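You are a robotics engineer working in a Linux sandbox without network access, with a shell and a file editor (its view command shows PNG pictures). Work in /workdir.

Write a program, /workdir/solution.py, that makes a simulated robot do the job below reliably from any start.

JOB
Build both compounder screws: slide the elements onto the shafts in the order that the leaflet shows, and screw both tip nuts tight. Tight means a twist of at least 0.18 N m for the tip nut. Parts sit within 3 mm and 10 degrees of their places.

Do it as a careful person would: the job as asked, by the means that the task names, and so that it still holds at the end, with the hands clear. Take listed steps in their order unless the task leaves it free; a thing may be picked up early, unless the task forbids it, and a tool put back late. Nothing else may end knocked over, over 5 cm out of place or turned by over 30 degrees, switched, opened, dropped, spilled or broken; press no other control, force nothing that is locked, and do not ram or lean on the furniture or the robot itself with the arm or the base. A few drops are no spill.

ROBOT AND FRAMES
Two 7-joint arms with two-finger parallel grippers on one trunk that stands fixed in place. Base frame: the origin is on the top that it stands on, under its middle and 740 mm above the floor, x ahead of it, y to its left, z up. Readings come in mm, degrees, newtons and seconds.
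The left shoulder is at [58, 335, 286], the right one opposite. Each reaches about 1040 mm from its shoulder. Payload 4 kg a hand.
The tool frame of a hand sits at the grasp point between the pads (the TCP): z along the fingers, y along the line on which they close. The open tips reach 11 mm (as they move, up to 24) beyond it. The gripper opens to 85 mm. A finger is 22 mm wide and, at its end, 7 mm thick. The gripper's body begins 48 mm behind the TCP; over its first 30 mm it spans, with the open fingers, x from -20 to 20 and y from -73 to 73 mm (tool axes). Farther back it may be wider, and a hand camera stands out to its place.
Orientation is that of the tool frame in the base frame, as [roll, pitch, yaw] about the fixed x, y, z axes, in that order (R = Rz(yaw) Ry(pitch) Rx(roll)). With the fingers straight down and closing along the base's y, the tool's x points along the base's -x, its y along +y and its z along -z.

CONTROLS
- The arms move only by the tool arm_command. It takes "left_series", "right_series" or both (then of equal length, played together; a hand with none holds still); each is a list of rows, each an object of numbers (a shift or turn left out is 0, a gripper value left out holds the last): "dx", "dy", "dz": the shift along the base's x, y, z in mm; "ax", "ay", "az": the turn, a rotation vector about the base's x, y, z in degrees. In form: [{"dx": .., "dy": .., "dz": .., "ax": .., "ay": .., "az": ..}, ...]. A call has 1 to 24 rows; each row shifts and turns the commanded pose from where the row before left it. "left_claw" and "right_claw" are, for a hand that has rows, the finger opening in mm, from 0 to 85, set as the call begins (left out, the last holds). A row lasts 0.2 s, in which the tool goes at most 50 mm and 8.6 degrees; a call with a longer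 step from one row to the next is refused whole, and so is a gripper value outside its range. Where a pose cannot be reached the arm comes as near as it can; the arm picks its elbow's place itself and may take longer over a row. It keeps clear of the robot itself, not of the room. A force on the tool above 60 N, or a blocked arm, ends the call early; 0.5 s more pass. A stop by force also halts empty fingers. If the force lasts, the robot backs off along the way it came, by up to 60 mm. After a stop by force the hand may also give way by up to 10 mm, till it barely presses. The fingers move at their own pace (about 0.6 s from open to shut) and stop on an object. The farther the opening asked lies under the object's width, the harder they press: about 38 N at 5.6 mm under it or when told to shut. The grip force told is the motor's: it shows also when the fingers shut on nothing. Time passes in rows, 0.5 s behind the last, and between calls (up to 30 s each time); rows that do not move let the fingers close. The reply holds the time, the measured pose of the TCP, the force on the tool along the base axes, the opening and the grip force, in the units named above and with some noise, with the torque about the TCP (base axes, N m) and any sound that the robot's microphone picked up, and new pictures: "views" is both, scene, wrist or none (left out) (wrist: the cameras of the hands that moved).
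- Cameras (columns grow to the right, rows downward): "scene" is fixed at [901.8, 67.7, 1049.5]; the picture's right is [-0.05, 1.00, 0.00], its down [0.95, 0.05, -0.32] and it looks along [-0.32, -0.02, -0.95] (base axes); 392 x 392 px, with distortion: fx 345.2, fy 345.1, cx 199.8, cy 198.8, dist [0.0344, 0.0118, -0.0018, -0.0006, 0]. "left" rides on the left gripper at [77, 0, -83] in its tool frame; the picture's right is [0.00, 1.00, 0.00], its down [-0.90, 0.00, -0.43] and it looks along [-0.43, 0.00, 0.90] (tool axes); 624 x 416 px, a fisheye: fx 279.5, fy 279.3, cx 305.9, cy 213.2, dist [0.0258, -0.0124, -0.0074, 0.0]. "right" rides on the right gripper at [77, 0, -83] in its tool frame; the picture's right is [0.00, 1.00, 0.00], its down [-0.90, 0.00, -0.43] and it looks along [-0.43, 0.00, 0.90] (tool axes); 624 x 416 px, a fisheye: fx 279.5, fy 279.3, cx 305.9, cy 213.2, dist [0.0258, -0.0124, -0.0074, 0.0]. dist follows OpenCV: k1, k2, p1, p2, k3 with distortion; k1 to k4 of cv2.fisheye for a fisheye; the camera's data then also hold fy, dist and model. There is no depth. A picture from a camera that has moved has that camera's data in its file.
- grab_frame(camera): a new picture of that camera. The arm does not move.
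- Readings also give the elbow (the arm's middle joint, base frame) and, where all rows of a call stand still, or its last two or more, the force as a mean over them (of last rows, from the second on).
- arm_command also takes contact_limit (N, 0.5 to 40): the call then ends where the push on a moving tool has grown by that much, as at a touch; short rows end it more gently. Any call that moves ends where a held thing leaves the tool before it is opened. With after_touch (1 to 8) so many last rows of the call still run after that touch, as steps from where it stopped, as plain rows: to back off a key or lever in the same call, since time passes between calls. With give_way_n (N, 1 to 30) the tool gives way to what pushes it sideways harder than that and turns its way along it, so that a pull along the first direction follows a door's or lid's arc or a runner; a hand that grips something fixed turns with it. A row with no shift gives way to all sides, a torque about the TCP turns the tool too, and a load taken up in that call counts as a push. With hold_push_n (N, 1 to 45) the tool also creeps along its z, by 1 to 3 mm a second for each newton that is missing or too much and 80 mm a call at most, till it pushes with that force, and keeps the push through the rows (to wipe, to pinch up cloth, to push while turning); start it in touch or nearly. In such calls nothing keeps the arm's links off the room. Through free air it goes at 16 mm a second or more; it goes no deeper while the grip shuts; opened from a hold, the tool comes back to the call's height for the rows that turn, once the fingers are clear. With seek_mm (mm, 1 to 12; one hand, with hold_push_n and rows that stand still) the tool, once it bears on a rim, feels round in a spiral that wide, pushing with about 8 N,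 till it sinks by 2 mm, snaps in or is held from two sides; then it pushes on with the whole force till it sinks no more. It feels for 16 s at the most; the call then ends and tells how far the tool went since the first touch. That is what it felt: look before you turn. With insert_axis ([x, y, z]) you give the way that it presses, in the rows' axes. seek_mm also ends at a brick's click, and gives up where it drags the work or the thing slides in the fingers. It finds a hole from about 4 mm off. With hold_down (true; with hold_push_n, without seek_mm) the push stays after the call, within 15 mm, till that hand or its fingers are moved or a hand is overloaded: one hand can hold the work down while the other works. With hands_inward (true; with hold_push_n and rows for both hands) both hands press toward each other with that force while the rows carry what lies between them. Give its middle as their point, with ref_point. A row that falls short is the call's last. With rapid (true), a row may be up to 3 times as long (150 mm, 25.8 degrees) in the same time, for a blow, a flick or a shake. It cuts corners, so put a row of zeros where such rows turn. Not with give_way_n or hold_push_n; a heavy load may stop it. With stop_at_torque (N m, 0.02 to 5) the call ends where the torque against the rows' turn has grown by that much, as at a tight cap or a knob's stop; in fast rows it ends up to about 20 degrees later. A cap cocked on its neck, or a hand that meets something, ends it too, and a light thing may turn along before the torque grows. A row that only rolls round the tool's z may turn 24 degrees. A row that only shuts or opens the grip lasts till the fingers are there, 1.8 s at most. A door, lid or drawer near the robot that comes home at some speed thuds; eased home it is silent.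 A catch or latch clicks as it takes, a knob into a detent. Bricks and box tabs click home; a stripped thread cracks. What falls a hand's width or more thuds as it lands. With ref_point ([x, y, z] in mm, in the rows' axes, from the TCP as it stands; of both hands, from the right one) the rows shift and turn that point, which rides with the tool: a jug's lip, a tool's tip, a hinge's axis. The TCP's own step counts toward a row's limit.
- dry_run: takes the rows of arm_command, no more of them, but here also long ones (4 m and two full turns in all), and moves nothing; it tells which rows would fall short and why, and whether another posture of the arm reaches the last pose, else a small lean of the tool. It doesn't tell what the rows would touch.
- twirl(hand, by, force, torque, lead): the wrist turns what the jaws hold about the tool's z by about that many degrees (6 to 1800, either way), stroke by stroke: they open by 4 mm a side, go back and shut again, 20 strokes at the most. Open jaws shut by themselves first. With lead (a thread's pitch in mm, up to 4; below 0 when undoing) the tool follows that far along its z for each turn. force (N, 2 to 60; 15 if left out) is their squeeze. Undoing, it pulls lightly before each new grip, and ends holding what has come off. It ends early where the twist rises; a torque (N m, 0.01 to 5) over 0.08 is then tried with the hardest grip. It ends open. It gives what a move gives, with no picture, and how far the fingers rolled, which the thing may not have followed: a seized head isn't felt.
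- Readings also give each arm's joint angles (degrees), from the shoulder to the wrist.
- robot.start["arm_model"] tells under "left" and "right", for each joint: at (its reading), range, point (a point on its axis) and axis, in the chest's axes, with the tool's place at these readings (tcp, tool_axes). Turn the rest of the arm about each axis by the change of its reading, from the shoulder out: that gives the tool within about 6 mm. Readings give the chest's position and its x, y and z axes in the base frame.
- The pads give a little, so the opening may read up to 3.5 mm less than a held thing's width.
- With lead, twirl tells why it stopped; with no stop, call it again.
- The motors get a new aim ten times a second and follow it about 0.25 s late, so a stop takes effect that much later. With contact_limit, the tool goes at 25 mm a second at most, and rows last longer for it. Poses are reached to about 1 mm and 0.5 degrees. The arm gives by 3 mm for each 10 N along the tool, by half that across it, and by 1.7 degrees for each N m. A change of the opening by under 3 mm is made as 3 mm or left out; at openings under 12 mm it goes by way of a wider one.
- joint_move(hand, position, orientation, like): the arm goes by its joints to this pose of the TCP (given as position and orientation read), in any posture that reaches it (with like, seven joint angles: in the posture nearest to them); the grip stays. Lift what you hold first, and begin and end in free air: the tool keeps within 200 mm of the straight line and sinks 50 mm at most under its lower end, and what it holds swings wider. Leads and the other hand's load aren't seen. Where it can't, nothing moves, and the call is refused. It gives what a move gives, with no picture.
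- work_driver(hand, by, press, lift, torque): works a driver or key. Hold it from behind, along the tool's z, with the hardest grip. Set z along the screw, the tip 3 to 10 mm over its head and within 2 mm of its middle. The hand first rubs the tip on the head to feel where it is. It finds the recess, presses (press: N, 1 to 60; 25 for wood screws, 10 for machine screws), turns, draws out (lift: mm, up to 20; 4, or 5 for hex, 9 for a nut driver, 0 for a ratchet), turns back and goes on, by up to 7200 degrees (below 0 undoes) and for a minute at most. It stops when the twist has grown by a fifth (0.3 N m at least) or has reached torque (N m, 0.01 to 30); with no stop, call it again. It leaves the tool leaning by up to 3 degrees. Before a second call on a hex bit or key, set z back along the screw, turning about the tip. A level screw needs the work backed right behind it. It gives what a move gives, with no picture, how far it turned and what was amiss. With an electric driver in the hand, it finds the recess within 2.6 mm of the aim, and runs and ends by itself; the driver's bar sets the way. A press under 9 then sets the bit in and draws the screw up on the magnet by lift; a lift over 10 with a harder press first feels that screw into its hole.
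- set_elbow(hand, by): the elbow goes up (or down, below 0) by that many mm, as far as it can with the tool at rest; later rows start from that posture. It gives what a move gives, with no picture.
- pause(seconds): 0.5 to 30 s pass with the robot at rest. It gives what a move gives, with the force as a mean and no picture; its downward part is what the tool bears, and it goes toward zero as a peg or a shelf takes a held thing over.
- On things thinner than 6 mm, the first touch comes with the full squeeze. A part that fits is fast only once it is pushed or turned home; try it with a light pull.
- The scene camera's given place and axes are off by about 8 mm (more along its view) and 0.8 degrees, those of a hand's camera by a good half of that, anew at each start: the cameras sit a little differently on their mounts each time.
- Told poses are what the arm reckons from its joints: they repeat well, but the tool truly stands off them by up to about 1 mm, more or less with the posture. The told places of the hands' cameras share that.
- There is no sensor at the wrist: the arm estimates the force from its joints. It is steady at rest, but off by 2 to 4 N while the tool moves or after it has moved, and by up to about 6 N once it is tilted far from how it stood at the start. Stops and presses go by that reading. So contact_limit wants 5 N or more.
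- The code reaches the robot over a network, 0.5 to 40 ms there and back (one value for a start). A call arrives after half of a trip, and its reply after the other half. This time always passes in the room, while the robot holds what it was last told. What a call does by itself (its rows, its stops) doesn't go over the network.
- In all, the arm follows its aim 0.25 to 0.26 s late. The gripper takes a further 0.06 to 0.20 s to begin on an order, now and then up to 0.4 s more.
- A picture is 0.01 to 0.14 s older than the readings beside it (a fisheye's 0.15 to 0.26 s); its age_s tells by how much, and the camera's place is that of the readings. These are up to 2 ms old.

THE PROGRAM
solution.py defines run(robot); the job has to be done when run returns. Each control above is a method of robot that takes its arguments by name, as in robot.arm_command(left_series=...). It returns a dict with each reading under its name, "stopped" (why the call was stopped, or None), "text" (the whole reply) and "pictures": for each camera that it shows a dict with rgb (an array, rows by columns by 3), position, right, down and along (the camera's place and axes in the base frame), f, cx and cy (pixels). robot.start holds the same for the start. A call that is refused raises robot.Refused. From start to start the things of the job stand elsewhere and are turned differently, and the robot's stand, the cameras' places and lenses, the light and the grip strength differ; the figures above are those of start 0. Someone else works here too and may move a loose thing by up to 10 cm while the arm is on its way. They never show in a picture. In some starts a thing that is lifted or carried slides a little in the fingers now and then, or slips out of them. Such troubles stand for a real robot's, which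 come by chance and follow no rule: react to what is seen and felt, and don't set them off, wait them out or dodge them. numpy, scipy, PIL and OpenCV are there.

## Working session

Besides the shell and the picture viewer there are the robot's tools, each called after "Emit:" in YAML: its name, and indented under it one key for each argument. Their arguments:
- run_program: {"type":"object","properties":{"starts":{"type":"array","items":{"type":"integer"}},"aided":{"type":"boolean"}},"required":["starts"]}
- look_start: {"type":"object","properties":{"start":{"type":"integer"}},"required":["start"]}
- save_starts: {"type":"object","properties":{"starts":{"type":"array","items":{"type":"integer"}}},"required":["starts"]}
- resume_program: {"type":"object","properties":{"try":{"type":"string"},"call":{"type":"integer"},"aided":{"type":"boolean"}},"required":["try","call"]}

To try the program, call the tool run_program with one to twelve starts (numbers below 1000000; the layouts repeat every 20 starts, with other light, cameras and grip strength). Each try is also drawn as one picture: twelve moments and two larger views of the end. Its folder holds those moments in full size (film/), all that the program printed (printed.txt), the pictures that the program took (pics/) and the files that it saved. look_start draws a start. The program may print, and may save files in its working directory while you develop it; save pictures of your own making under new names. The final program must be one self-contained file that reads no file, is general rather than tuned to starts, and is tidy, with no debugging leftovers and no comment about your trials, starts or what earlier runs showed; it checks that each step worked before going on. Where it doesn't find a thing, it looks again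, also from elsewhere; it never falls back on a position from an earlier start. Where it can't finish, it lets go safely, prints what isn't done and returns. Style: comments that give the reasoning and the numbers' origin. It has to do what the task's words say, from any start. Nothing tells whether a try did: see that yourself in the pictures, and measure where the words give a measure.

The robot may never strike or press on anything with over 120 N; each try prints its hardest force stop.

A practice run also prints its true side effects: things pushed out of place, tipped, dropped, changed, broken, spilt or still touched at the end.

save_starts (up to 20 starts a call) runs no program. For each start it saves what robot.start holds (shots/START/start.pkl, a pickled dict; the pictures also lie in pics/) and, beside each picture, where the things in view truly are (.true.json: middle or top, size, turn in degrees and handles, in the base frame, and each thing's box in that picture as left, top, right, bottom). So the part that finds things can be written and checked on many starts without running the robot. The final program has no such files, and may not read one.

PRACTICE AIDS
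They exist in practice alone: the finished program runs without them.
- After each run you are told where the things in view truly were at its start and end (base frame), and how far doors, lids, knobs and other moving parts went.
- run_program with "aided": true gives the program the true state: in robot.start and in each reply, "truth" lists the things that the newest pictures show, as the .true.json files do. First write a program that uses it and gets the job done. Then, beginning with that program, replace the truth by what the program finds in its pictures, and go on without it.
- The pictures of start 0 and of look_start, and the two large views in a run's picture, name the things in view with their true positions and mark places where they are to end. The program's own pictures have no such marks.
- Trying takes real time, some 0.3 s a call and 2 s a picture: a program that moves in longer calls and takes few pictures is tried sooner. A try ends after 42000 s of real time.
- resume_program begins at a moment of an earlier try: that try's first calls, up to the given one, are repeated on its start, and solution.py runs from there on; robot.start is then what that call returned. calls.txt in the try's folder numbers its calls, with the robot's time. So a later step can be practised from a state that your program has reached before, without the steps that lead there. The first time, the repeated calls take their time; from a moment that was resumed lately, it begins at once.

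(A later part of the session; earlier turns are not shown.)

Emit:
run_program:
  starts: [2000,2021,2042,2063,2084,2105,2126,2147,2168,2189]
  aided: false

```text
start 2000: the program ran to its end; ended at 1028 s after 352 calls; force stops 0; side effects: none; picture: runs/030_start2000/film.png
truly, at the start (base frame, mm): screw shaft stand middle [595.0, -11.0, 88.0], turned 2.0 degrees; long conveying element middle [201.0, -78.0, 19.0], turned 171.0 degrees; long conveying element middle [574.0, 169.0, 15.0], turned -75.0 degrees; short conveying element middle [283.0, -146.0, 13.0], turned -122.0 degrees; short conveying element middle [266.0, -322.0, 9.0], turned -58.0 degrees; kneading block middle [248.0, -219.0, 17.0], turned 37.0 degrees; kneading block middle [746.0, 397.0, 17.0], turned 41.0 degrees; long conveying element middle [321.0, -46.0, 19.0], turned 176.0 degrees; long conveying element middle [664.0, 364.0, 19.0], turned -42.0 degrees; toothed mixing element middle [784.0, 231.0, 12.0], turned 41.0 degrees; toothed mixing element middle [848.0, 331.0, 12.0], turned 157.0 degrees; short conveying element middle [648.0, 299.0, 13.0], turned 42.0 degrees; short conveying element middle [409.0, -147.0, 13.0], turned -41.0 degrees; tip nut middle [724.0, 179.0, 18.0], turned 41.0 degrees; tip nut middle [498.0, -143.0, 14.0], turned -123.0 degrees; compounder screw leaflet middle [272.0, 279.0, 133.0], turned 41.0 degrees
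truly, at the end (base frame, mm): screw shaft stand middle [595.0, -11.0, 88.0], turned 2.0 degrees; long conveying element middle [545.0, -12.0, 116.0], turned 4.0 degrees; long conveying element middle [645.0, -9.0, 43.0], turned -180.0 degrees; short conveying element middle [545.0, -12.0, 67.0], turned 3.0 degrees; short conveying element middle [645.0, -9.0, 156.0], turned 4.0 degrees; kneading block middle [545.0, -12.0, 88.0], turned -175.0 degrees; kneading block middle [645.0, -9.0, 88.0], turned 4.0 degrees; long conveying element middle [545.0, -12.0, 43.0], turned -177.0 degrees; long conveying element middle [645.0, -9.0, 116.0], turned -179.0 degrees; toothed mixing element middle [645.0, -9.0, 139.0], turned 1.0 degrees; toothed mixing element middle [545.0, -12.0, 139.0], turned 1.0 degrees; short conveying element middle [545.0, -12.0, 156.0], turned 0.0 degrees; short conveying element middle [645.0, -9.0, 67.0], turned 178.0 degrees; tip nut middle [645.0, -9.0, 178.0], turned 17.0 degrees; tip nut middle [545.0, -12.0, 178.0], turned -89.0 degrees; compounder screw leaflet middle [272.0, 279.0, 133.0], turned 41.0 degrees
Shaft 1: built, nut tight.
Shaft 2: built, nut tight.

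start 2021: the program ran to its end; ended at 1013 s after 352 calls; force stops 0; side effects: none; picture: runs/030_start2021/film.png
truly, at the start (base frame, mm): screw shaft stand middle [592.0, -17.0, 88.0], turned 142.0 degrees; long conveying element middle [193.0, -135.0, 19.0], turned 70.0 degrees; long conveying element middle [602.0, 138.0, 15.0], turned 105.0 degrees; short conveying element middle [323.0, -179.0, 13.0], turned -44.0 degrees; short conveying element middle [137.0, -83.0, 9.0], turned -64.0 degrees; kneading block middle [286.0, -126.0, 17.0], turned -61.0 degrees; kneading block middle [601.0, 376.0, 13.0], turned -120.0 degrees; long conveying element middle [296.0, -49.0, 19.0], turned -47.0 degrees; long conveying element middle [661.0, 336.0, 19.0], turned 45.0 degrees; toothed mixing element middle [763.0, 210.0, 12.0], turned 95.0 degrees; toothed mixing element middle [841.0, 298.0, 12.0], turned -61.0 degrees; short conveying element middle [569.0, 282.0, 13.0], turned -76.0 degrees; short conveying element middle [332.0, -93.0, 13.0], turned -132.0 degrees; tip nut middle [718.0, 319.0, 18.0], turned -36.0 degrees; tip nut middle [441.0, -198.0, 14.0], turned 28.0 degrees; compounder screw leaflet middle [317.0, 288.0, 133.0], turned 40.0 degrees
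truly, at the end (base frame, mm): screw shaft stand middle [592.0, -17.0, 88.0], turned 142.0 degrees; long conveying element middle [553.0, 13.0, 116.0], turned 139.0 degrees; long conveying element middle [553.0, 13.0, 43.0], turned -35.0 degrees; short conveying element middle [553.0, 13.0, 67.0], turned 145.0 degrees; short conveying element middle [553.0, 13.0, 156.0], turned 141.0 degrees; kneading block middle [553.0, 13.0, 88.0], turned -35.0 degrees; kneading block middle [632.0, -48.0, 88.0], turned 138.0 degrees; long conveying element middle [632.0, -48.0, 43.0], turned 141.0 degrees; long conveying element middle [632.0, -48.0, 116.0], turned -42.0 degrees; toothed mixing element middle [632.0, -48.0, 139.0], turned 139.0 degrees; toothed mixing element middle [553.0, 13.0, 139.0], turned 143.0 degrees; short conveying element middle [632.0, -48.0, 156.0], turned -36.0 degrees; short conveying element middle [632.0, -48.0, 67.0], turned 144.0 degrees; tip nut middle [632.0, -48.0, 178.0], turned -94.0 degrees; tip nut middle [553.0, 13.0, 178.0], turned 118.0 degrees; compounder screw leaflet middle [317.0, 288.0, 133.0], turned 40.0 degrees
Shaft 1: built, nut tight.
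Shaft 2: built, nut tight.

start 2042: the program ran to its end; ended at 1268 s after 485 calls; force stops 0; side effects: none; picture: runs/030_start2042/film.png
truly, at the start (base frame, mm): screw shaft stand middle [424.0, 113.0, 88.0], turned 48.0 degrees; long conveying element middle [368.0, -63.0, 19.0], turned 51.0 degrees; long conveying element middle [645.0, 232.0, 19.0], turned 39.0 degrees; short conveying element middle [292.0, -69.0, 13.0], turned 132.0 degrees; short conveying element middle [425.0, -214.0, 9.0], turned 141.0 degrees; kneading block middle [385.0, -126.0, 17.0], turned -131.0 degrees; kneading block middle [711.0, 414.0, 17.0], turned 169.0 degrees; long conveying element middle [248.0, -179.0, 19.0], turned 141.0 degrees; long conveying element middle [774.0, 322.0, 19.0], turned -152.0 degrees; toothed mixing element middle [735.0, 187.0, 12.0], turned -89.0 degrees; toothed mixing element middle [783.0, 395.0, 12.0], turned -110.0 degrees; short conveying element middle [615.0, 148.0, 9.0], turned 76.0 degrees; short conveying element middle [201.0, -125.0, 13.0], turned -17.0 degrees; tip nut middle [689.0, 339.0, 18.0], turned 23.0 degrees; tip nut middle [283.0, -349.0, 14.0], turned -102.0 degrees; compounder screw leaflet middle [300.0, 309.0, 133.0], turned 52.0 degrees
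truly, at the end (base frame, mm): screw shaft stand middle [424.0, 113.0, 88.0], turned 48.0 degrees; long conveying element middle [391.0, 76.0, 43.0], turned 49.0 degrees; long conveying element middle [457.0, 150.0, 116.0], turned -133.0 degrees; short conveying element middle [391.0, 76.0, 67.0], turned 50.0 degrees; short conveying element middle [457.0, 150.0, 156.0], turned 48.0 degrees; kneading block middle [391.0, 76.0, 88.0], turned -132.0 degrees; kneading block middle [457.0, 150.0, 88.0], turned 45.0 degrees; long conveying element middle [457.0, 150.0, 43.0], turned 48.0 degrees; long conveying element middle [391.0, 76.0, 116.0], turned -136.0 degrees; toothed mixing element middle [457.0, 150.0, 139.0], turned -135.0 degrees; toothed mixing element middle [391.0, 76.0, 139.0], turned 47.0 degrees; short conveying element middle [457.0, 150.0, 67.0], turned -130.0 degrees; short conveying element middle [391.0, 76.0, 156.0], turned -135.0 degrees; tip nut middle [457.0, 150.0, 178.0], turned -146.0 degrees; tip nut middle [391.0, 76.0, 178.0], turned 39.0 degrees; compounder screw leaflet middle [300.0, 309.0, 133.0], turned 52.0 degrees
Trying again: the long element hangs on the shaft.
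Trying again: the long element hangs on the shaft.
Trying again: the part slipped out of the fingers.
Shaft 1: built, nut tight.
Shaft 2: built, nut tight.

start 2063: the program ran to its end; ended at 1048 s after 371 calls; force stops 0; side effects: none; picture: runs/030_start2063/film.png
truly, at the start (base frame, mm): screw shaft stand middle [544.0, -59.0, 88.0], turned -24.0 degrees; long conveying element middle [289.0, -251.0, 19.0], turned -72.0 degrees; long conveying element middle [702.0, 258.0, 19.0], turned 59.0 degrees; short conveying element middle [202.0, -152.0, 13.0], turned -136.0 degrees; short conveying element middle [206.0, -18.0, 9.0], turned -75.0 degrees; kneading block middle [349.0, -122.0, 17.0], turned -48.0 degrees; kneading block middle [718.0, 392.0, 17.0], turned 45.0 degrees; long conveying element middle [324.0, -55.0, 19.0], turned -94.0 degrees; long conveying element middle [818.0, 288.0, 19.0], turned 121.0 degrees; toothed mixing element middle [779.0, 206.0, 12.0], turned -150.0 degrees; toothed mixing element middle [897.0, 320.0, 8.0], turned -76.0 degrees; short conveying element middle [566.0, 153.0, 9.0], turned 76.0 degrees; short conveying element middle [394.0, -190.0, 13.0], turned -111.0 degrees; tip nut middle [733.0, 152.0, 18.0], turned 149.0 degrees; tip nut middle [306.0, -333.0, 14.0], turned -45.0 degrees; first element tray middle [297.0, -152.0, 6.0], turned 41.0 degrees
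truly, at the end (base frame, mm): screw shaft stand middle [544.0, -59.0, 88.0], turned -24.0 degrees; long conveying element middle [499.0, -39.0, 116.0], turned 153.0 degrees; long conveying element middle [590.0, -79.0, 43.0], turned -22.0 degrees; short conveying element middle [499.0, -39.0, 156.0], turned -23.0 degrees; short conveying element middle [590.0, -79.0, 156.0], turned 155.0 degrees; kneading block middle [499.0, -39.0, 88.0], turned -21.0 degrees; kneading block middle [590.0, -79.0, 88.0], turned -21.0 degrees; long conveying element middle [499.0, -39.0, 43.0], turned 155.0 degrees; long conveying element middle [590.0, -79.0, 116.0], turned -21.0 degrees; toothed mixing element middle [590.0, -79.0, 139.0], turned 155.0 degrees; toothed mixing element middle [499.0, -39.0, 139.0], turned 157.0 degrees; short conveying element middle [499.0, -39.0, 67.0], turned -25.0 degrees; short conveying element middle [590.0, -79.0, 67.0], turned -20.0 degrees; tip nut middle [590.0, -79.0, 178.0], turned 123.0 degrees; tip nut middle [499.0, -39.0, 178.0], turned 84.0 degrees; compounder screw leaflet middle [345.0, 316.0, 133.0], turned 36.0 degrees
Trying again: the long part is not where it was seen.
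Shaft 1: built, nut tight.
Shaft 2: built, nut tight.

start 2084: the program ran to its end; ended at 2006 s after 715 calls; force stops 0; side effects: none; picture: runs/030_start2084/film.png
truly, at the start (base frame, mm): screw shaft stand middle [412.0, 89.0, 88.0], turned -143.0 degrees; long conveying element middle [379.0, -182.0, 19.0], turned -74.0 degrees; long conveying element middle [625.0, 302.0, 19.0], turned -139.0 degrees; short conveying element middle [267.0, -46.0, 13.0], turned -69.0 degrees; short conveying element middle [161.0, -141.0, 13.0], turned -17.0 degrees; kneading block middle [429.0, -133.0, 17.0], turned -47.0 degrees; kneading block middle [849.0, 326.0, 17.0], turned 59.0 degrees; long conveying element middle [308.0, -153.0, 19.0], turned 113.0 degrees; long conveying element middle [700.0, 331.0, 19.0], turned -125.0 degrees; toothed mixing element middle [640.0, 360.0, 12.0], turned 132.0 degrees; toothed mixing element middle [822.0, 184.0, 8.0], turned 164.0 degrees; short conveying element middle [595.0, 237.0, 13.0], turned 99.0 degrees; short conveying element middle [260.0, -197.0, 13.0], turned -56.0 degrees; tip nut middle [751.0, 158.0, 18.0], turned 106.0 degrees; tip nut middle [247.0, -335.0, 14.0], turned -64.0 degrees; compounder screw leaflet middle [323.0, 292.0, 133.0], turned 44.0 degrees
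truly, at the end (base frame, mm): screw shaft stand middle [412.0, 89.0, 88.0], turned -143.0 degrees; long conveying element middle [372.0, 59.0, 43.0], turned -146.0 degrees; long conveying element middle [451.0, 119.0, 43.0], turned 37.0 degrees; short conveying element middle [372.0, 59.0, 67.0], turned 33.0 degrees; short conveying element middle [452.0, 119.0, 156.0], turned 36.0 degrees; kneading block middle [451.0, 119.0, 88.0], turned 37.0 degrees; kneading block middle [372.0, 59.0, 88.0], turned -147.0 degrees; long conveying element middle [372.0, 59.0, 116.0], turned 33.0 degrees; long conveying element middle [451.0, 119.0, 116.0], turned -147.0 degrees; toothed mixing element middle [451.0, 119.0, 139.0], turned 35.0 degrees; toothed mixing element middle [372.0, 59.0, 139.0], turned 38.0 degrees; short conveying element middle [451.0, 119.0, 67.0], turned 39.0 degrees; short conveying element middle [372.0, 59.0, 156.0], turned -145.0 degrees; tip nut middle [451.0, 119.0, 178.0], turned -33.0 degrees; tip nut middle [372.0, 59.0, 178.0], turned 100.0 degrees; compounder screw leaflet middle [323.0, 292.0, 133.0], turned 44.0 degrees
Trying again: the part slipped out of the fingers.
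Trying again: the part slipped out of the fingers.
Trying again: the short part is not where it was seen.
Shaft 1: built, nut tight.
Shaft 2: built, nut tight.

start 2105: the program ran to its end; ended at 1175 s after 428 calls; force stops 0; side effects: none; picture: runs/030_start2105/film.png
truly, at the start (base frame, mm): screw shaft stand middle [443.0, -230.0, 88.0], turned 133.0 degrees; long conveying element middle [609.0, -378.0, 19.0], turned -164.0 degrees; long conveying element middle [370.0, -104.0, 15.0], turned -107.0 degrees; short conveying element middle [759.0, -289.0, 13.0], turned 146.0 degrees; short conveying element middle [811.0, -387.0, 13.0], turned -78.0 degrees; kneading block middle [723.0, -384.0, 17.0], turned 170.0 degrees; kneading block middle [125.0, 28.0, 13.0], turned -117.0 degrees; long conveying element middle [683.0, -431.0, 19.0], turned 121.0 degrees; long conveying element middle [253.0, 48.0, 19.0], turned -12.0 degrees; toothed mixing element middle [373.0, 134.0, 12.0], turned -168.0 degrees; toothed mixing element middle [295.0, 274.0, 8.0], turned -131.0 degrees; short conveying element middle [342.0, 35.0, 13.0], turned -119.0 degrees; short conveying element middle [640.0, -313.0, 13.0], turned -5.0 degrees; tip nut middle [407.0, 62.0, 18.0], turned -53.0 degrees; tip nut middle [735.0, -487.0, 18.0], turned -63.0 degrees; compounder screw leaflet middle [343.0, -333.0, 133.0], turned 132.0 degrees
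truly, at the end (base frame, mm): screw shaft stand middle [442.0, -230.0, 88.0], turned 133.0 degrees; long conveying element middle [476.0, -267.0, 43.0], turned -49.0 degrees; long conveying element middle [408.0, -193.0, 43.0], turned 135.0 degrees; short conveying element middle [476.0, -267.0, 156.0], turned -48.0 degrees; short conveying element middle [408.0, -193.0, 156.0], turned 130.0 degrees; kneading block middle [476.0, -267.0, 88.0], turned -51.0 degrees; kneading block middle [408.0, -193.0, 88.0], turned -50.0 degrees; long conveying element middle [476.0, -267.0, 116.0], turned -50.0 degrees; long conveying element middle [408.0, -193.0, 116.0], turned 132.0 degrees; toothed mixing element middle [408.0, -193.0, 139.0], turned -48.0 degrees; toothed mixing element middle [476.0, -267.0, 139.0], turned 133.0 degrees; short conveying element middle [408.0, -193.0, 67.0], turned -50.0 degrees; short conveying element middle [476.0, -267.0, 67.0], turned 129.0 degrees; tip nut middle [409.0, -193.0, 178.0], turned 38.0 degrees; tip nut middle [476.0, -267.0, 178.0], turned 22.0 degrees; compounder screw leaflet middle [343.0, -333.0, 133.0], turned 132.0 degrees
Trying again: the short element hangs on the shaft.
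Shaft 1: built, nut tight.
Shaft 2: built, nut tight.

start 2126: the program ran to its end; ended at 1350 s after 496 calls; force stops 0; side effects: none; picture: runs/030_start2126/film.png
truly, at the start (base frame, mm): screw shaft stand middle [443.0, 153.0, 88.0], turned 36.0 degrees; long conveying element middle [181.0, -152.0, 19.0], turned 144.0 degrees; long conveying element middle [642.0, 136.0, 15.0], turned 178.0 degrees; short conveying element middle [305.0, -206.0, 13.0], turned 76.0 degrees; short conveying element middle [410.0, -224.0, 9.0], turned -10.0 degrees; kneading block middle [274.0, -77.0, 17.0], turned -132.0 degrees; kneading block middle [793.0, 332.0, 17.0], turned -30.0 degrees; long conveying element middle [419.0, -150.0, 19.0], turned 34.0 degrees; long conveying element middle [708.0, 336.0, 19.0], turned 72.0 degrees; toothed mixing element middle [759.0, 191.0, 12.0], turned -43.0 degrees; toothed mixing element middle [869.0, 288.0, 12.0], turned 143.0 degrees; short conveying element middle [729.0, 246.0, 13.0], turned -120.0 degrees; short conveying element middle [227.0, -107.0, 13.0], turned 172.0 degrees; tip nut middle [726.0, 148.0, 18.0], turned -73.0 degrees; tip nut middle [123.0, -170.0, 18.0], turned 107.0 degrees; compounder screw leaflet middle [244.0, 235.0, 133.0], turned 40.0 degrees
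truly, at the end (base frame, mm): screw shaft stand middle [443.0, 153.0, 88.0], turned 36.0 degrees; long conveying element middle [403.0, 123.0, 116.0], turned -146.0 degrees; long conveying element middle [483.0, 183.0, 43.0], turned -143.0 degrees; short conveying element middle [403.0, 123.0, 67.0], turned 36.0 degrees; short conveying element middle [483.0, 183.0, 156.0], turned -143.0 degrees; kneading block middle [403.0, 123.0, 88.0], turned 33.0 degrees; kneading block middle [483.0, 183.0, 88.0], turned -145.0 degrees; long conveying element middle [403.0, 123.0, 43.0], turned -146.0 degrees; long conveying element middle [483.0, 183.0, 116.0], turned 39.0 degrees; toothed mixing element middle [483.0, 183.0, 139.0], turned 34.0 degrees; toothed mixing element middle [403.0, 123.0, 139.0], turned -145.0 degrees; short conveying element middle [483.0, 183.0, 67.0], turned 38.0 degrees; short conveying element middle [403.0, 123.0, 156.0], turned 35.0 degrees; tip nut middle [483.0, 183.0, 178.0], turned -34.0 degrees; tip nut middle [403.0, 123.0, 178.0], turned 1.0 degrees
Trying again: the part slipped out of the fingers.
Trying again: the part slipped out of the fingers.
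Trying again: the part slipped out of the fingers.
Trying again: the part slipped out of the fingers.
Trying again: the part slipped out of the fingers.
Trying again: the part slipped out of the fingers.
Trying again: the part slipped out of the fingers.
Shaft 1: built, nut tight.
Shaft 2: built, nut tight.

start 2147: the program ran to its end; ended at 1435 s after 510 calls; force stops 0; side effects: none; picture: runs/030_start2147/film.png
truly, at the start (base frame, mm): screw shaft stand middle [431.0, 35.0, 88.0], turned -56.0 degrees; long conveying element middle [462.0, -264.0, 19.0], turned -76.0 degrees; long conveying element middle [509.0, 256.0, 19.0], turned -124.0 degrees; short conveying element middle [569.0, -349.0, 13.0], turned 78.0 degrees; short conveying element middle [455.0, -395.0, 13.0], turned 100.0 degrees; kneading block middle [556.0, -270.0, 17.0], turned 6.0 degrees; kneading block middle [440.0, 422.0, 17.0], turned 134.0 degrees; long conveying element middle [405.0, -182.0, 19.0], turned -55.0 degrees; long conveying element middle [457.0, 326.0, 19.0], turned 62.0 degrees; toothed mixing element middle [563.0, 353.0, 12.0], turned -32.0 degrees; toothed mixing element middle [517.0, 417.0, 12.0], turned -134.0 degrees; short conveying element middle [406.0, 217.0, 13.0], turned 126.0 degrees; short conveying element middle [594.0, -181.0, 13.0], turned 122.0 degrees; tip nut middle [601.0, 210.0, 18.0], turned -76.0 degrees; tip nut middle [502.0, -461.0, 14.0], turned -54.0 degrees; compounder screw leaflet middle [218.0, -72.0, 133.0], turned 90.0 degrees
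truly, at the end (base frame, mm): screw shaft stand middle [431.0, 35.0, 88.0], turned -56.0 degrees; long conveying element middle [403.0, 76.0, 43.0], turned -55.0 degrees; long conveying element middle [403.0, 76.0, 116.0], turned 124.0 degrees; short conveying element middle [403.0, 76.0, 67.0], turned 123.0 degrees; short conveying element middle [459.0, -6.0, 156.0], turned -59.0 degrees; kneading block middle [459.0, -6.0, 88.0], turned -59.0 degrees; kneading block middle [403.0, 76.0, 88.0], turned -60.0 degrees; long conveying element middle [459.0, -6.0, 43.0], turned -53.0 degrees; long conveying element middle [459.0, -6.0, 116.0], turned 124.0 degrees; toothed mixing element middle [403.0, 76.0, 139.0], turned -57.0 degrees; toothed mixing element middle [459.0, -6.0, 139.0], turned 124.0 degrees; short conveying element middle [403.0, 76.0, 156.0], turned 120.0 degrees; short conveying element middle [459.0, -6.0, 67.0], turned -58.0 degrees; tip nut middle [403.0, 76.0, 178.0], turned -150.0 degrees; tip nut middle [459.0, -7.0, 178.0], turned 22.0 degrees; near end flap middle [450.0, -735.0, 1.0], turned to 150.0 degrees (shut 0.0, open 170.0)
truly, parts that move: near end flap turns from 0 (shut) to 170 (open) degrees: 150 at the start, 150 to 150 on the way, 150 at the end
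Trying again: the part slipped out of the fingers.
Trying again: the part slipped out of the fingers.
Trying again: the part slipped out of the fingers.
Trying again: the part slipped out of the fingers.
Trying again: the part slipped out of the fingers.
Shaft 1: built, nut tight.
Shaft 2: built, nut tight.

start 2168: the program ran to its end; ended at 1187 s after 431 calls; force stops 0; side effects: none; picture: runs/030_start2168/film.png
truly, at the start (base frame, mm): screw shaft stand middle [463.0, 152.0, 88.0], turned -145.0 degrees; long conveying element middle [244.0, -88.0, 19.0], turned -25.0 degrees; long conveying element middle [683.0, 229.0, 19.0], turned 51.0 degrees; short conveying element middle [299.0, -20.0, 13.0], turned 85.0 degrees; short conveying element middle [194.0, -180.0, 13.0], turned -3.0 degrees; kneading block middle [298.0, -176.0, 17.0], turned 84.0 degrees; kneading block middle [858.0, 338.0, 17.0], turned 105.0 degrees; long conveying element middle [389.0, -80.0, 19.0], turned 94.0 degrees; long conveying element middle [704.0, 352.0, 19.0], turned 119.0 degrees; toothed mixing element middle [744.0, 292.0, 12.0], turned 128.0 degrees; toothed mixing element middle [775.0, 377.0, 12.0], turned 53.0 degrees; short conveying element middle [648.0, 313.0, 13.0], turned 152.0 degrees; short conveying element middle [341.0, -233.0, 13.0], turned 157.0 degrees; tip nut middle [746.0, 146.0, 18.0], turned -143.0 degrees; tip nut middle [254.0, -344.0, 14.0], turned 101.0 degrees; compounder screw leaflet middle [315.0, 295.0, 133.0], turned 47.0 degrees
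truly, at the end (base frame, mm): screw shaft stand middle [463.0, 152.0, 88.0], turned -145.0 degrees; long conveying element middle [422.0, 124.0, 116.0], turned -148.0 degrees; long conveying element middle [504.0, 181.0, 43.0], turned -142.0 degrees; short conveying element middle [422.0, 124.0, 67.0], turned -142.0 degrees; short conveying element middle [504.0, 181.0, 156.0], turned -144.0 degrees; kneading block middle [422.0, 124.0, 88.0], turned -149.0 degrees; kneading block middle [504.0, 181.0, 88.0], turned 38.0 degrees; long conveying element middle [422.0, 124.0, 43.0], turned 37.0 degrees; long conveying element middle [504.0, 181.0, 116.0], turned 31.0 degrees; toothed mixing element middle [504.0, 181.0, 139.0], turned 35.0 degrees; toothed mixing element middle [422.0, 124.0, 139.0], turned -145.0 degrees; short conveying element middle [504.0, 181.0, 67.0], turned 31.0 degrees; short conveying element middle [422.0, 124.0, 156.0], turned 34.0 degrees; tip nut middle [504.0, 181.0, 178.0], turned -68.0 degrees; tip nut middle [422.0, 124.0, 178.0], turned 74.0 degrees; compounder screw leaflet middle [315.0, 295.0, 133.0], turned 47.0 degrees
Trying again: the part slipped out of the fingers.
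Trying again: the part slipped out of the fingers.
Trying again: the stand is not where it was seen.
Shaft 1: built, nut tight.
Shaft 2: built, nut tight.

start 2189: the program ran to its end; ended at 1437 s after 563 calls; force stops 0; side effects: none; picture: runs/030_start2189/film.png
truly, at the start (base frame, mm): screw shaft stand middle [430.0, 102.0, 88.0], turned 48.0 degrees; long conveying element middle [171.0, -107.0, 19.0], turned -84.0 degrees; long conveying element middle [585.0, 146.0, 15.0], turned -29.0 degrees; short conveying element middle [281.0, -254.0, 13.0], turned 161.0 degrees; short conveying element middle [127.0, -153.0, 13.0], turned 158.0 degrees; kneading block middle [287.0, -34.0, 17.0], turned -130.0 degrees; kneading block middle [758.0, 522.0, 13.0], turned -23.0 degrees; long conveying element middle [286.0, -131.0, 19.0], turned 27.0 degrees; long conveying element middle [767.0, 216.0, 19.0], turned 1.0 degrees; toothed mixing element middle [751.0, 304.0, 12.0], turned 172.0 degrees; toothed mixing element middle [817.0, 334.0, 12.0], turned 30.0 degrees; short conveying element middle [697.0, 189.0, 13.0], turned 172.0 degrees; short conveying element middle [401.0, -128.0, 13.0], turned 39.0 degrees; tip nut middle [694.0, 366.0, 18.0], turned -51.0 degrees; tip nut middle [297.0, -334.0, 14.0], turned -127.0 degrees; compounder screw leaflet middle [332.0, 306.0, 133.0], turned 56.0 degrees
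truly, at the end (base frame, mm): screw shaft stand middle [430.0, 102.0, 88.0], turned 48.0 degrees; long conveying element middle [397.0, 65.0, 116.0], turned 49.0 degrees; long conveying element middle [463.0, 139.0, 43.0], turned 47.0 degrees; short conveying element middle [397.0, 65.0, 156.0], turned 47.0 degrees; short conveying element middle [463.0, 140.0, 156.0], turned -131.0 degrees; kneading block middle [397.0, 65.0, 88.0], turned 44.0 degrees; kneading block middle [463.0, 139.0, 88.0], turned -131.0 degrees; long conveying element middle [397.0, 65.0, 43.0], turned -133.0 degrees; long conveying element middle [464.0, 139.0, 116.0], turned -132.0 degrees; toothed mixing element middle [463.0, 140.0, 139.0], turned 48.0 degrees; toothed mixing element middle [397.0, 65.0, 139.0], turned -132.0 degrees; short conveying element middle [463.0, 139.0, 67.0], turned 47.0 degrees; short conveying element middle [397.0, 65.0, 67.0], turned 45.0 degrees; tip nut middle [463.0, 139.0, 178.0], turned 53.0 degrees; tip nut middle [397.0, 65.0, 178.0], turned -46.0 degrees; compounder screw leaflet middle [332.0, 306.0, 133.0], turned 56.0 degrees
Trying again: the part slipped out of the fingers.
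Trying again: the part slipped out of the fingers.
Trying again: the toothed part is not where it was seen.
Trying again: the short element hangs on the shaft.
Trying again: the short element hangs on the shaft.
Trying again: the part slipped out of the fingers.
Shaft 1: built, nut tight.
Shaft 2: built, nut tight.
```

```bash
cd /workdir && cp solution.py /tmp/solution_030.py; for d in runs/030*; do echo -n "${d#runs/030_start}: "; sed -E 's/Trying again: //; s/the part slipped out of the fingers/SLIP/; s/the (\w+) part is not where it was seen/MOVED \1/; s/Shaft .: built, nut tight/ok/' $d/printed.txt | tr '\n' ' ' | cut -c1-300; echo; done
```

```text
2000: ok. ok. 

2021: ok. ok. 

2042: the long element hangs on the shaft. the long element hangs on the shaft. SLIP. ok. ok. 

2063: MOVED long. ok. ok. 

2084: SLIP. SLIP. MOVED short. ok. ok. 

2105: the short element hangs on the shaft. ok. ok. 

2126: SLIP. SLIP. SLIP. SLIP. SLIP. SLIP. SLIP. ok. ok. 

2147: SLIP. SLIP. SLIP. SLIP. SLIP. ok. ok. 

2168: SLIP. SLIP. the stand is not where it was seen. ok. ok. 

2189: SLIP. SLIP. MOVED toothed. the short element hangs on the shaft. the short element hangs on the shaft. SLIP. ok. ok. 
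```

```bash
cd /workdir && cmp solution.py /tmp/solution_030.py && echo same && wc -l solution.py && sed -n 1,80p solution.py
```

```text
same
1649 solution.py
"""Builds both compounder screws: stacks the elements on the two shafts and tightens the tip nuts.

The scene camera gives the stand, the leaflet and the trays roughly. Each hand camera is then calibrated
over its tray, and finds the parts by their outlines and colours. One arm works at a time: it looks at a
part closely, grips it, looks at the stud and lowers the part over it by touch. The fingers then gauge
that an element has gone home; a nut is turned till the twist shows that it is tight. A part that has
been moved or has slipped is sought again, and stood upright if it has tipped over.

Lengths are in mm and angles in degrees, in the base frame unless said otherwise.

A hand pose is (x, y, z, azimuth, tilt). The jaws always close along a level line; azimuth is the
side on which the hand camera sits, and tilt leans the hand away from that side, camera on top.
"""
import contextlib
import functools
import itertools
from dataclasses import dataclass, replace

import cv2
import numpy as np
from scipy import ndimage
from scipy.optimize import least_squares
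from scipy.spatial.transform import Rotation

# Sizes of the kit, measured on it.
HEIGHT = {"long": 30.0, "short": 18.0, "kneading": 25.0, "toothed": 16.0, "nut": 27.0}
WIDTH = {"long": 35.0, "short": 35.0, "kneading": 35.0, "toothed": 35.0, "nut": 27.0}
NUT_BAND = 12.0                     # height of the knurled band under the nut's cone
BODY = {**HEIGHT, "nut": NUT_BAND}  # the length that the fingers can take
NUT_ENTRY, NUT_PITCH = 4.5, 1.25    # it drops so far over the M8 stud before its thread bites
NUT_TURNS = 6.0                     # the stud's other 7.5 mm
NUT_TORQUE = 0.18                   # N m, as the job asks
TRAY = (270.0, 255.0, 12.0)
TRAY_FLOOR, TRAY_WALL = 4.0, 3.0
PLATE = (200.0, 90.0, 19.0)
PLATE_EDGE = 16.0                   # the height at which its outline shows
SHAFT_OFFSET = 50.0                 # from the plate's middle, along its length
COLLAR_TOP, STUD_FOOT, STUD_TOP = 28.0, 165.0, 177.0
LEAFLET = (420.0, 193.0, 265.0)     # width, depth with its foot, height
LEAFLET_LEAN = 135.0                # the sheet's top edge lies this far behind its bottom edge
WORK_AREA = (1200.0, 600.0)         # round the trays; it stops 100 mm short of the bench's ends
CLEAR_HEIGHT = 370.0                # a TCP this high keeps the hand well above all of the kit

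# The leaflet's steps, from the collar up; each step puts one part on each shaft.
ORDER = ("long", "short", "kneading", "long", "toothed", "short", "nut")

# The hand, from the robot's description (tool frame).
CAMERA_PLACE = np.array([77.0, 0.0, -83.0])
FINGER_TIP = 22.5                   # beyond the TCP, at openings of 27 to 50 mm
FINGER_HALF = 11.0
PALM = -48.0
WIDE_OPEN = 85.0

UP = np.array([0.0, 0.0, 1.0])


class Setback(Exception):
    """A step did not work; the caller may try it another way."""


class Lost(Setback):
    """A part is not where it should be; it was last known to be at the spot."""

    def __init__(self, message, spot):
        super().__init__(message)
        self.spot = spot


def wrap(angle, period=360.0):
    return (angle + period / 2) % period - period / 2


def heading(angle):
    """Level unit vector(s) for an azimuth."""
    a = np.radians(angle)
    return np.stack([np.cos(a), np.sin(a), np.zeros_like(a)], -1)


def bearing(vector):
    return np.degrees(np.arctan2(vector[..., 1], vector[..., 0]))
```

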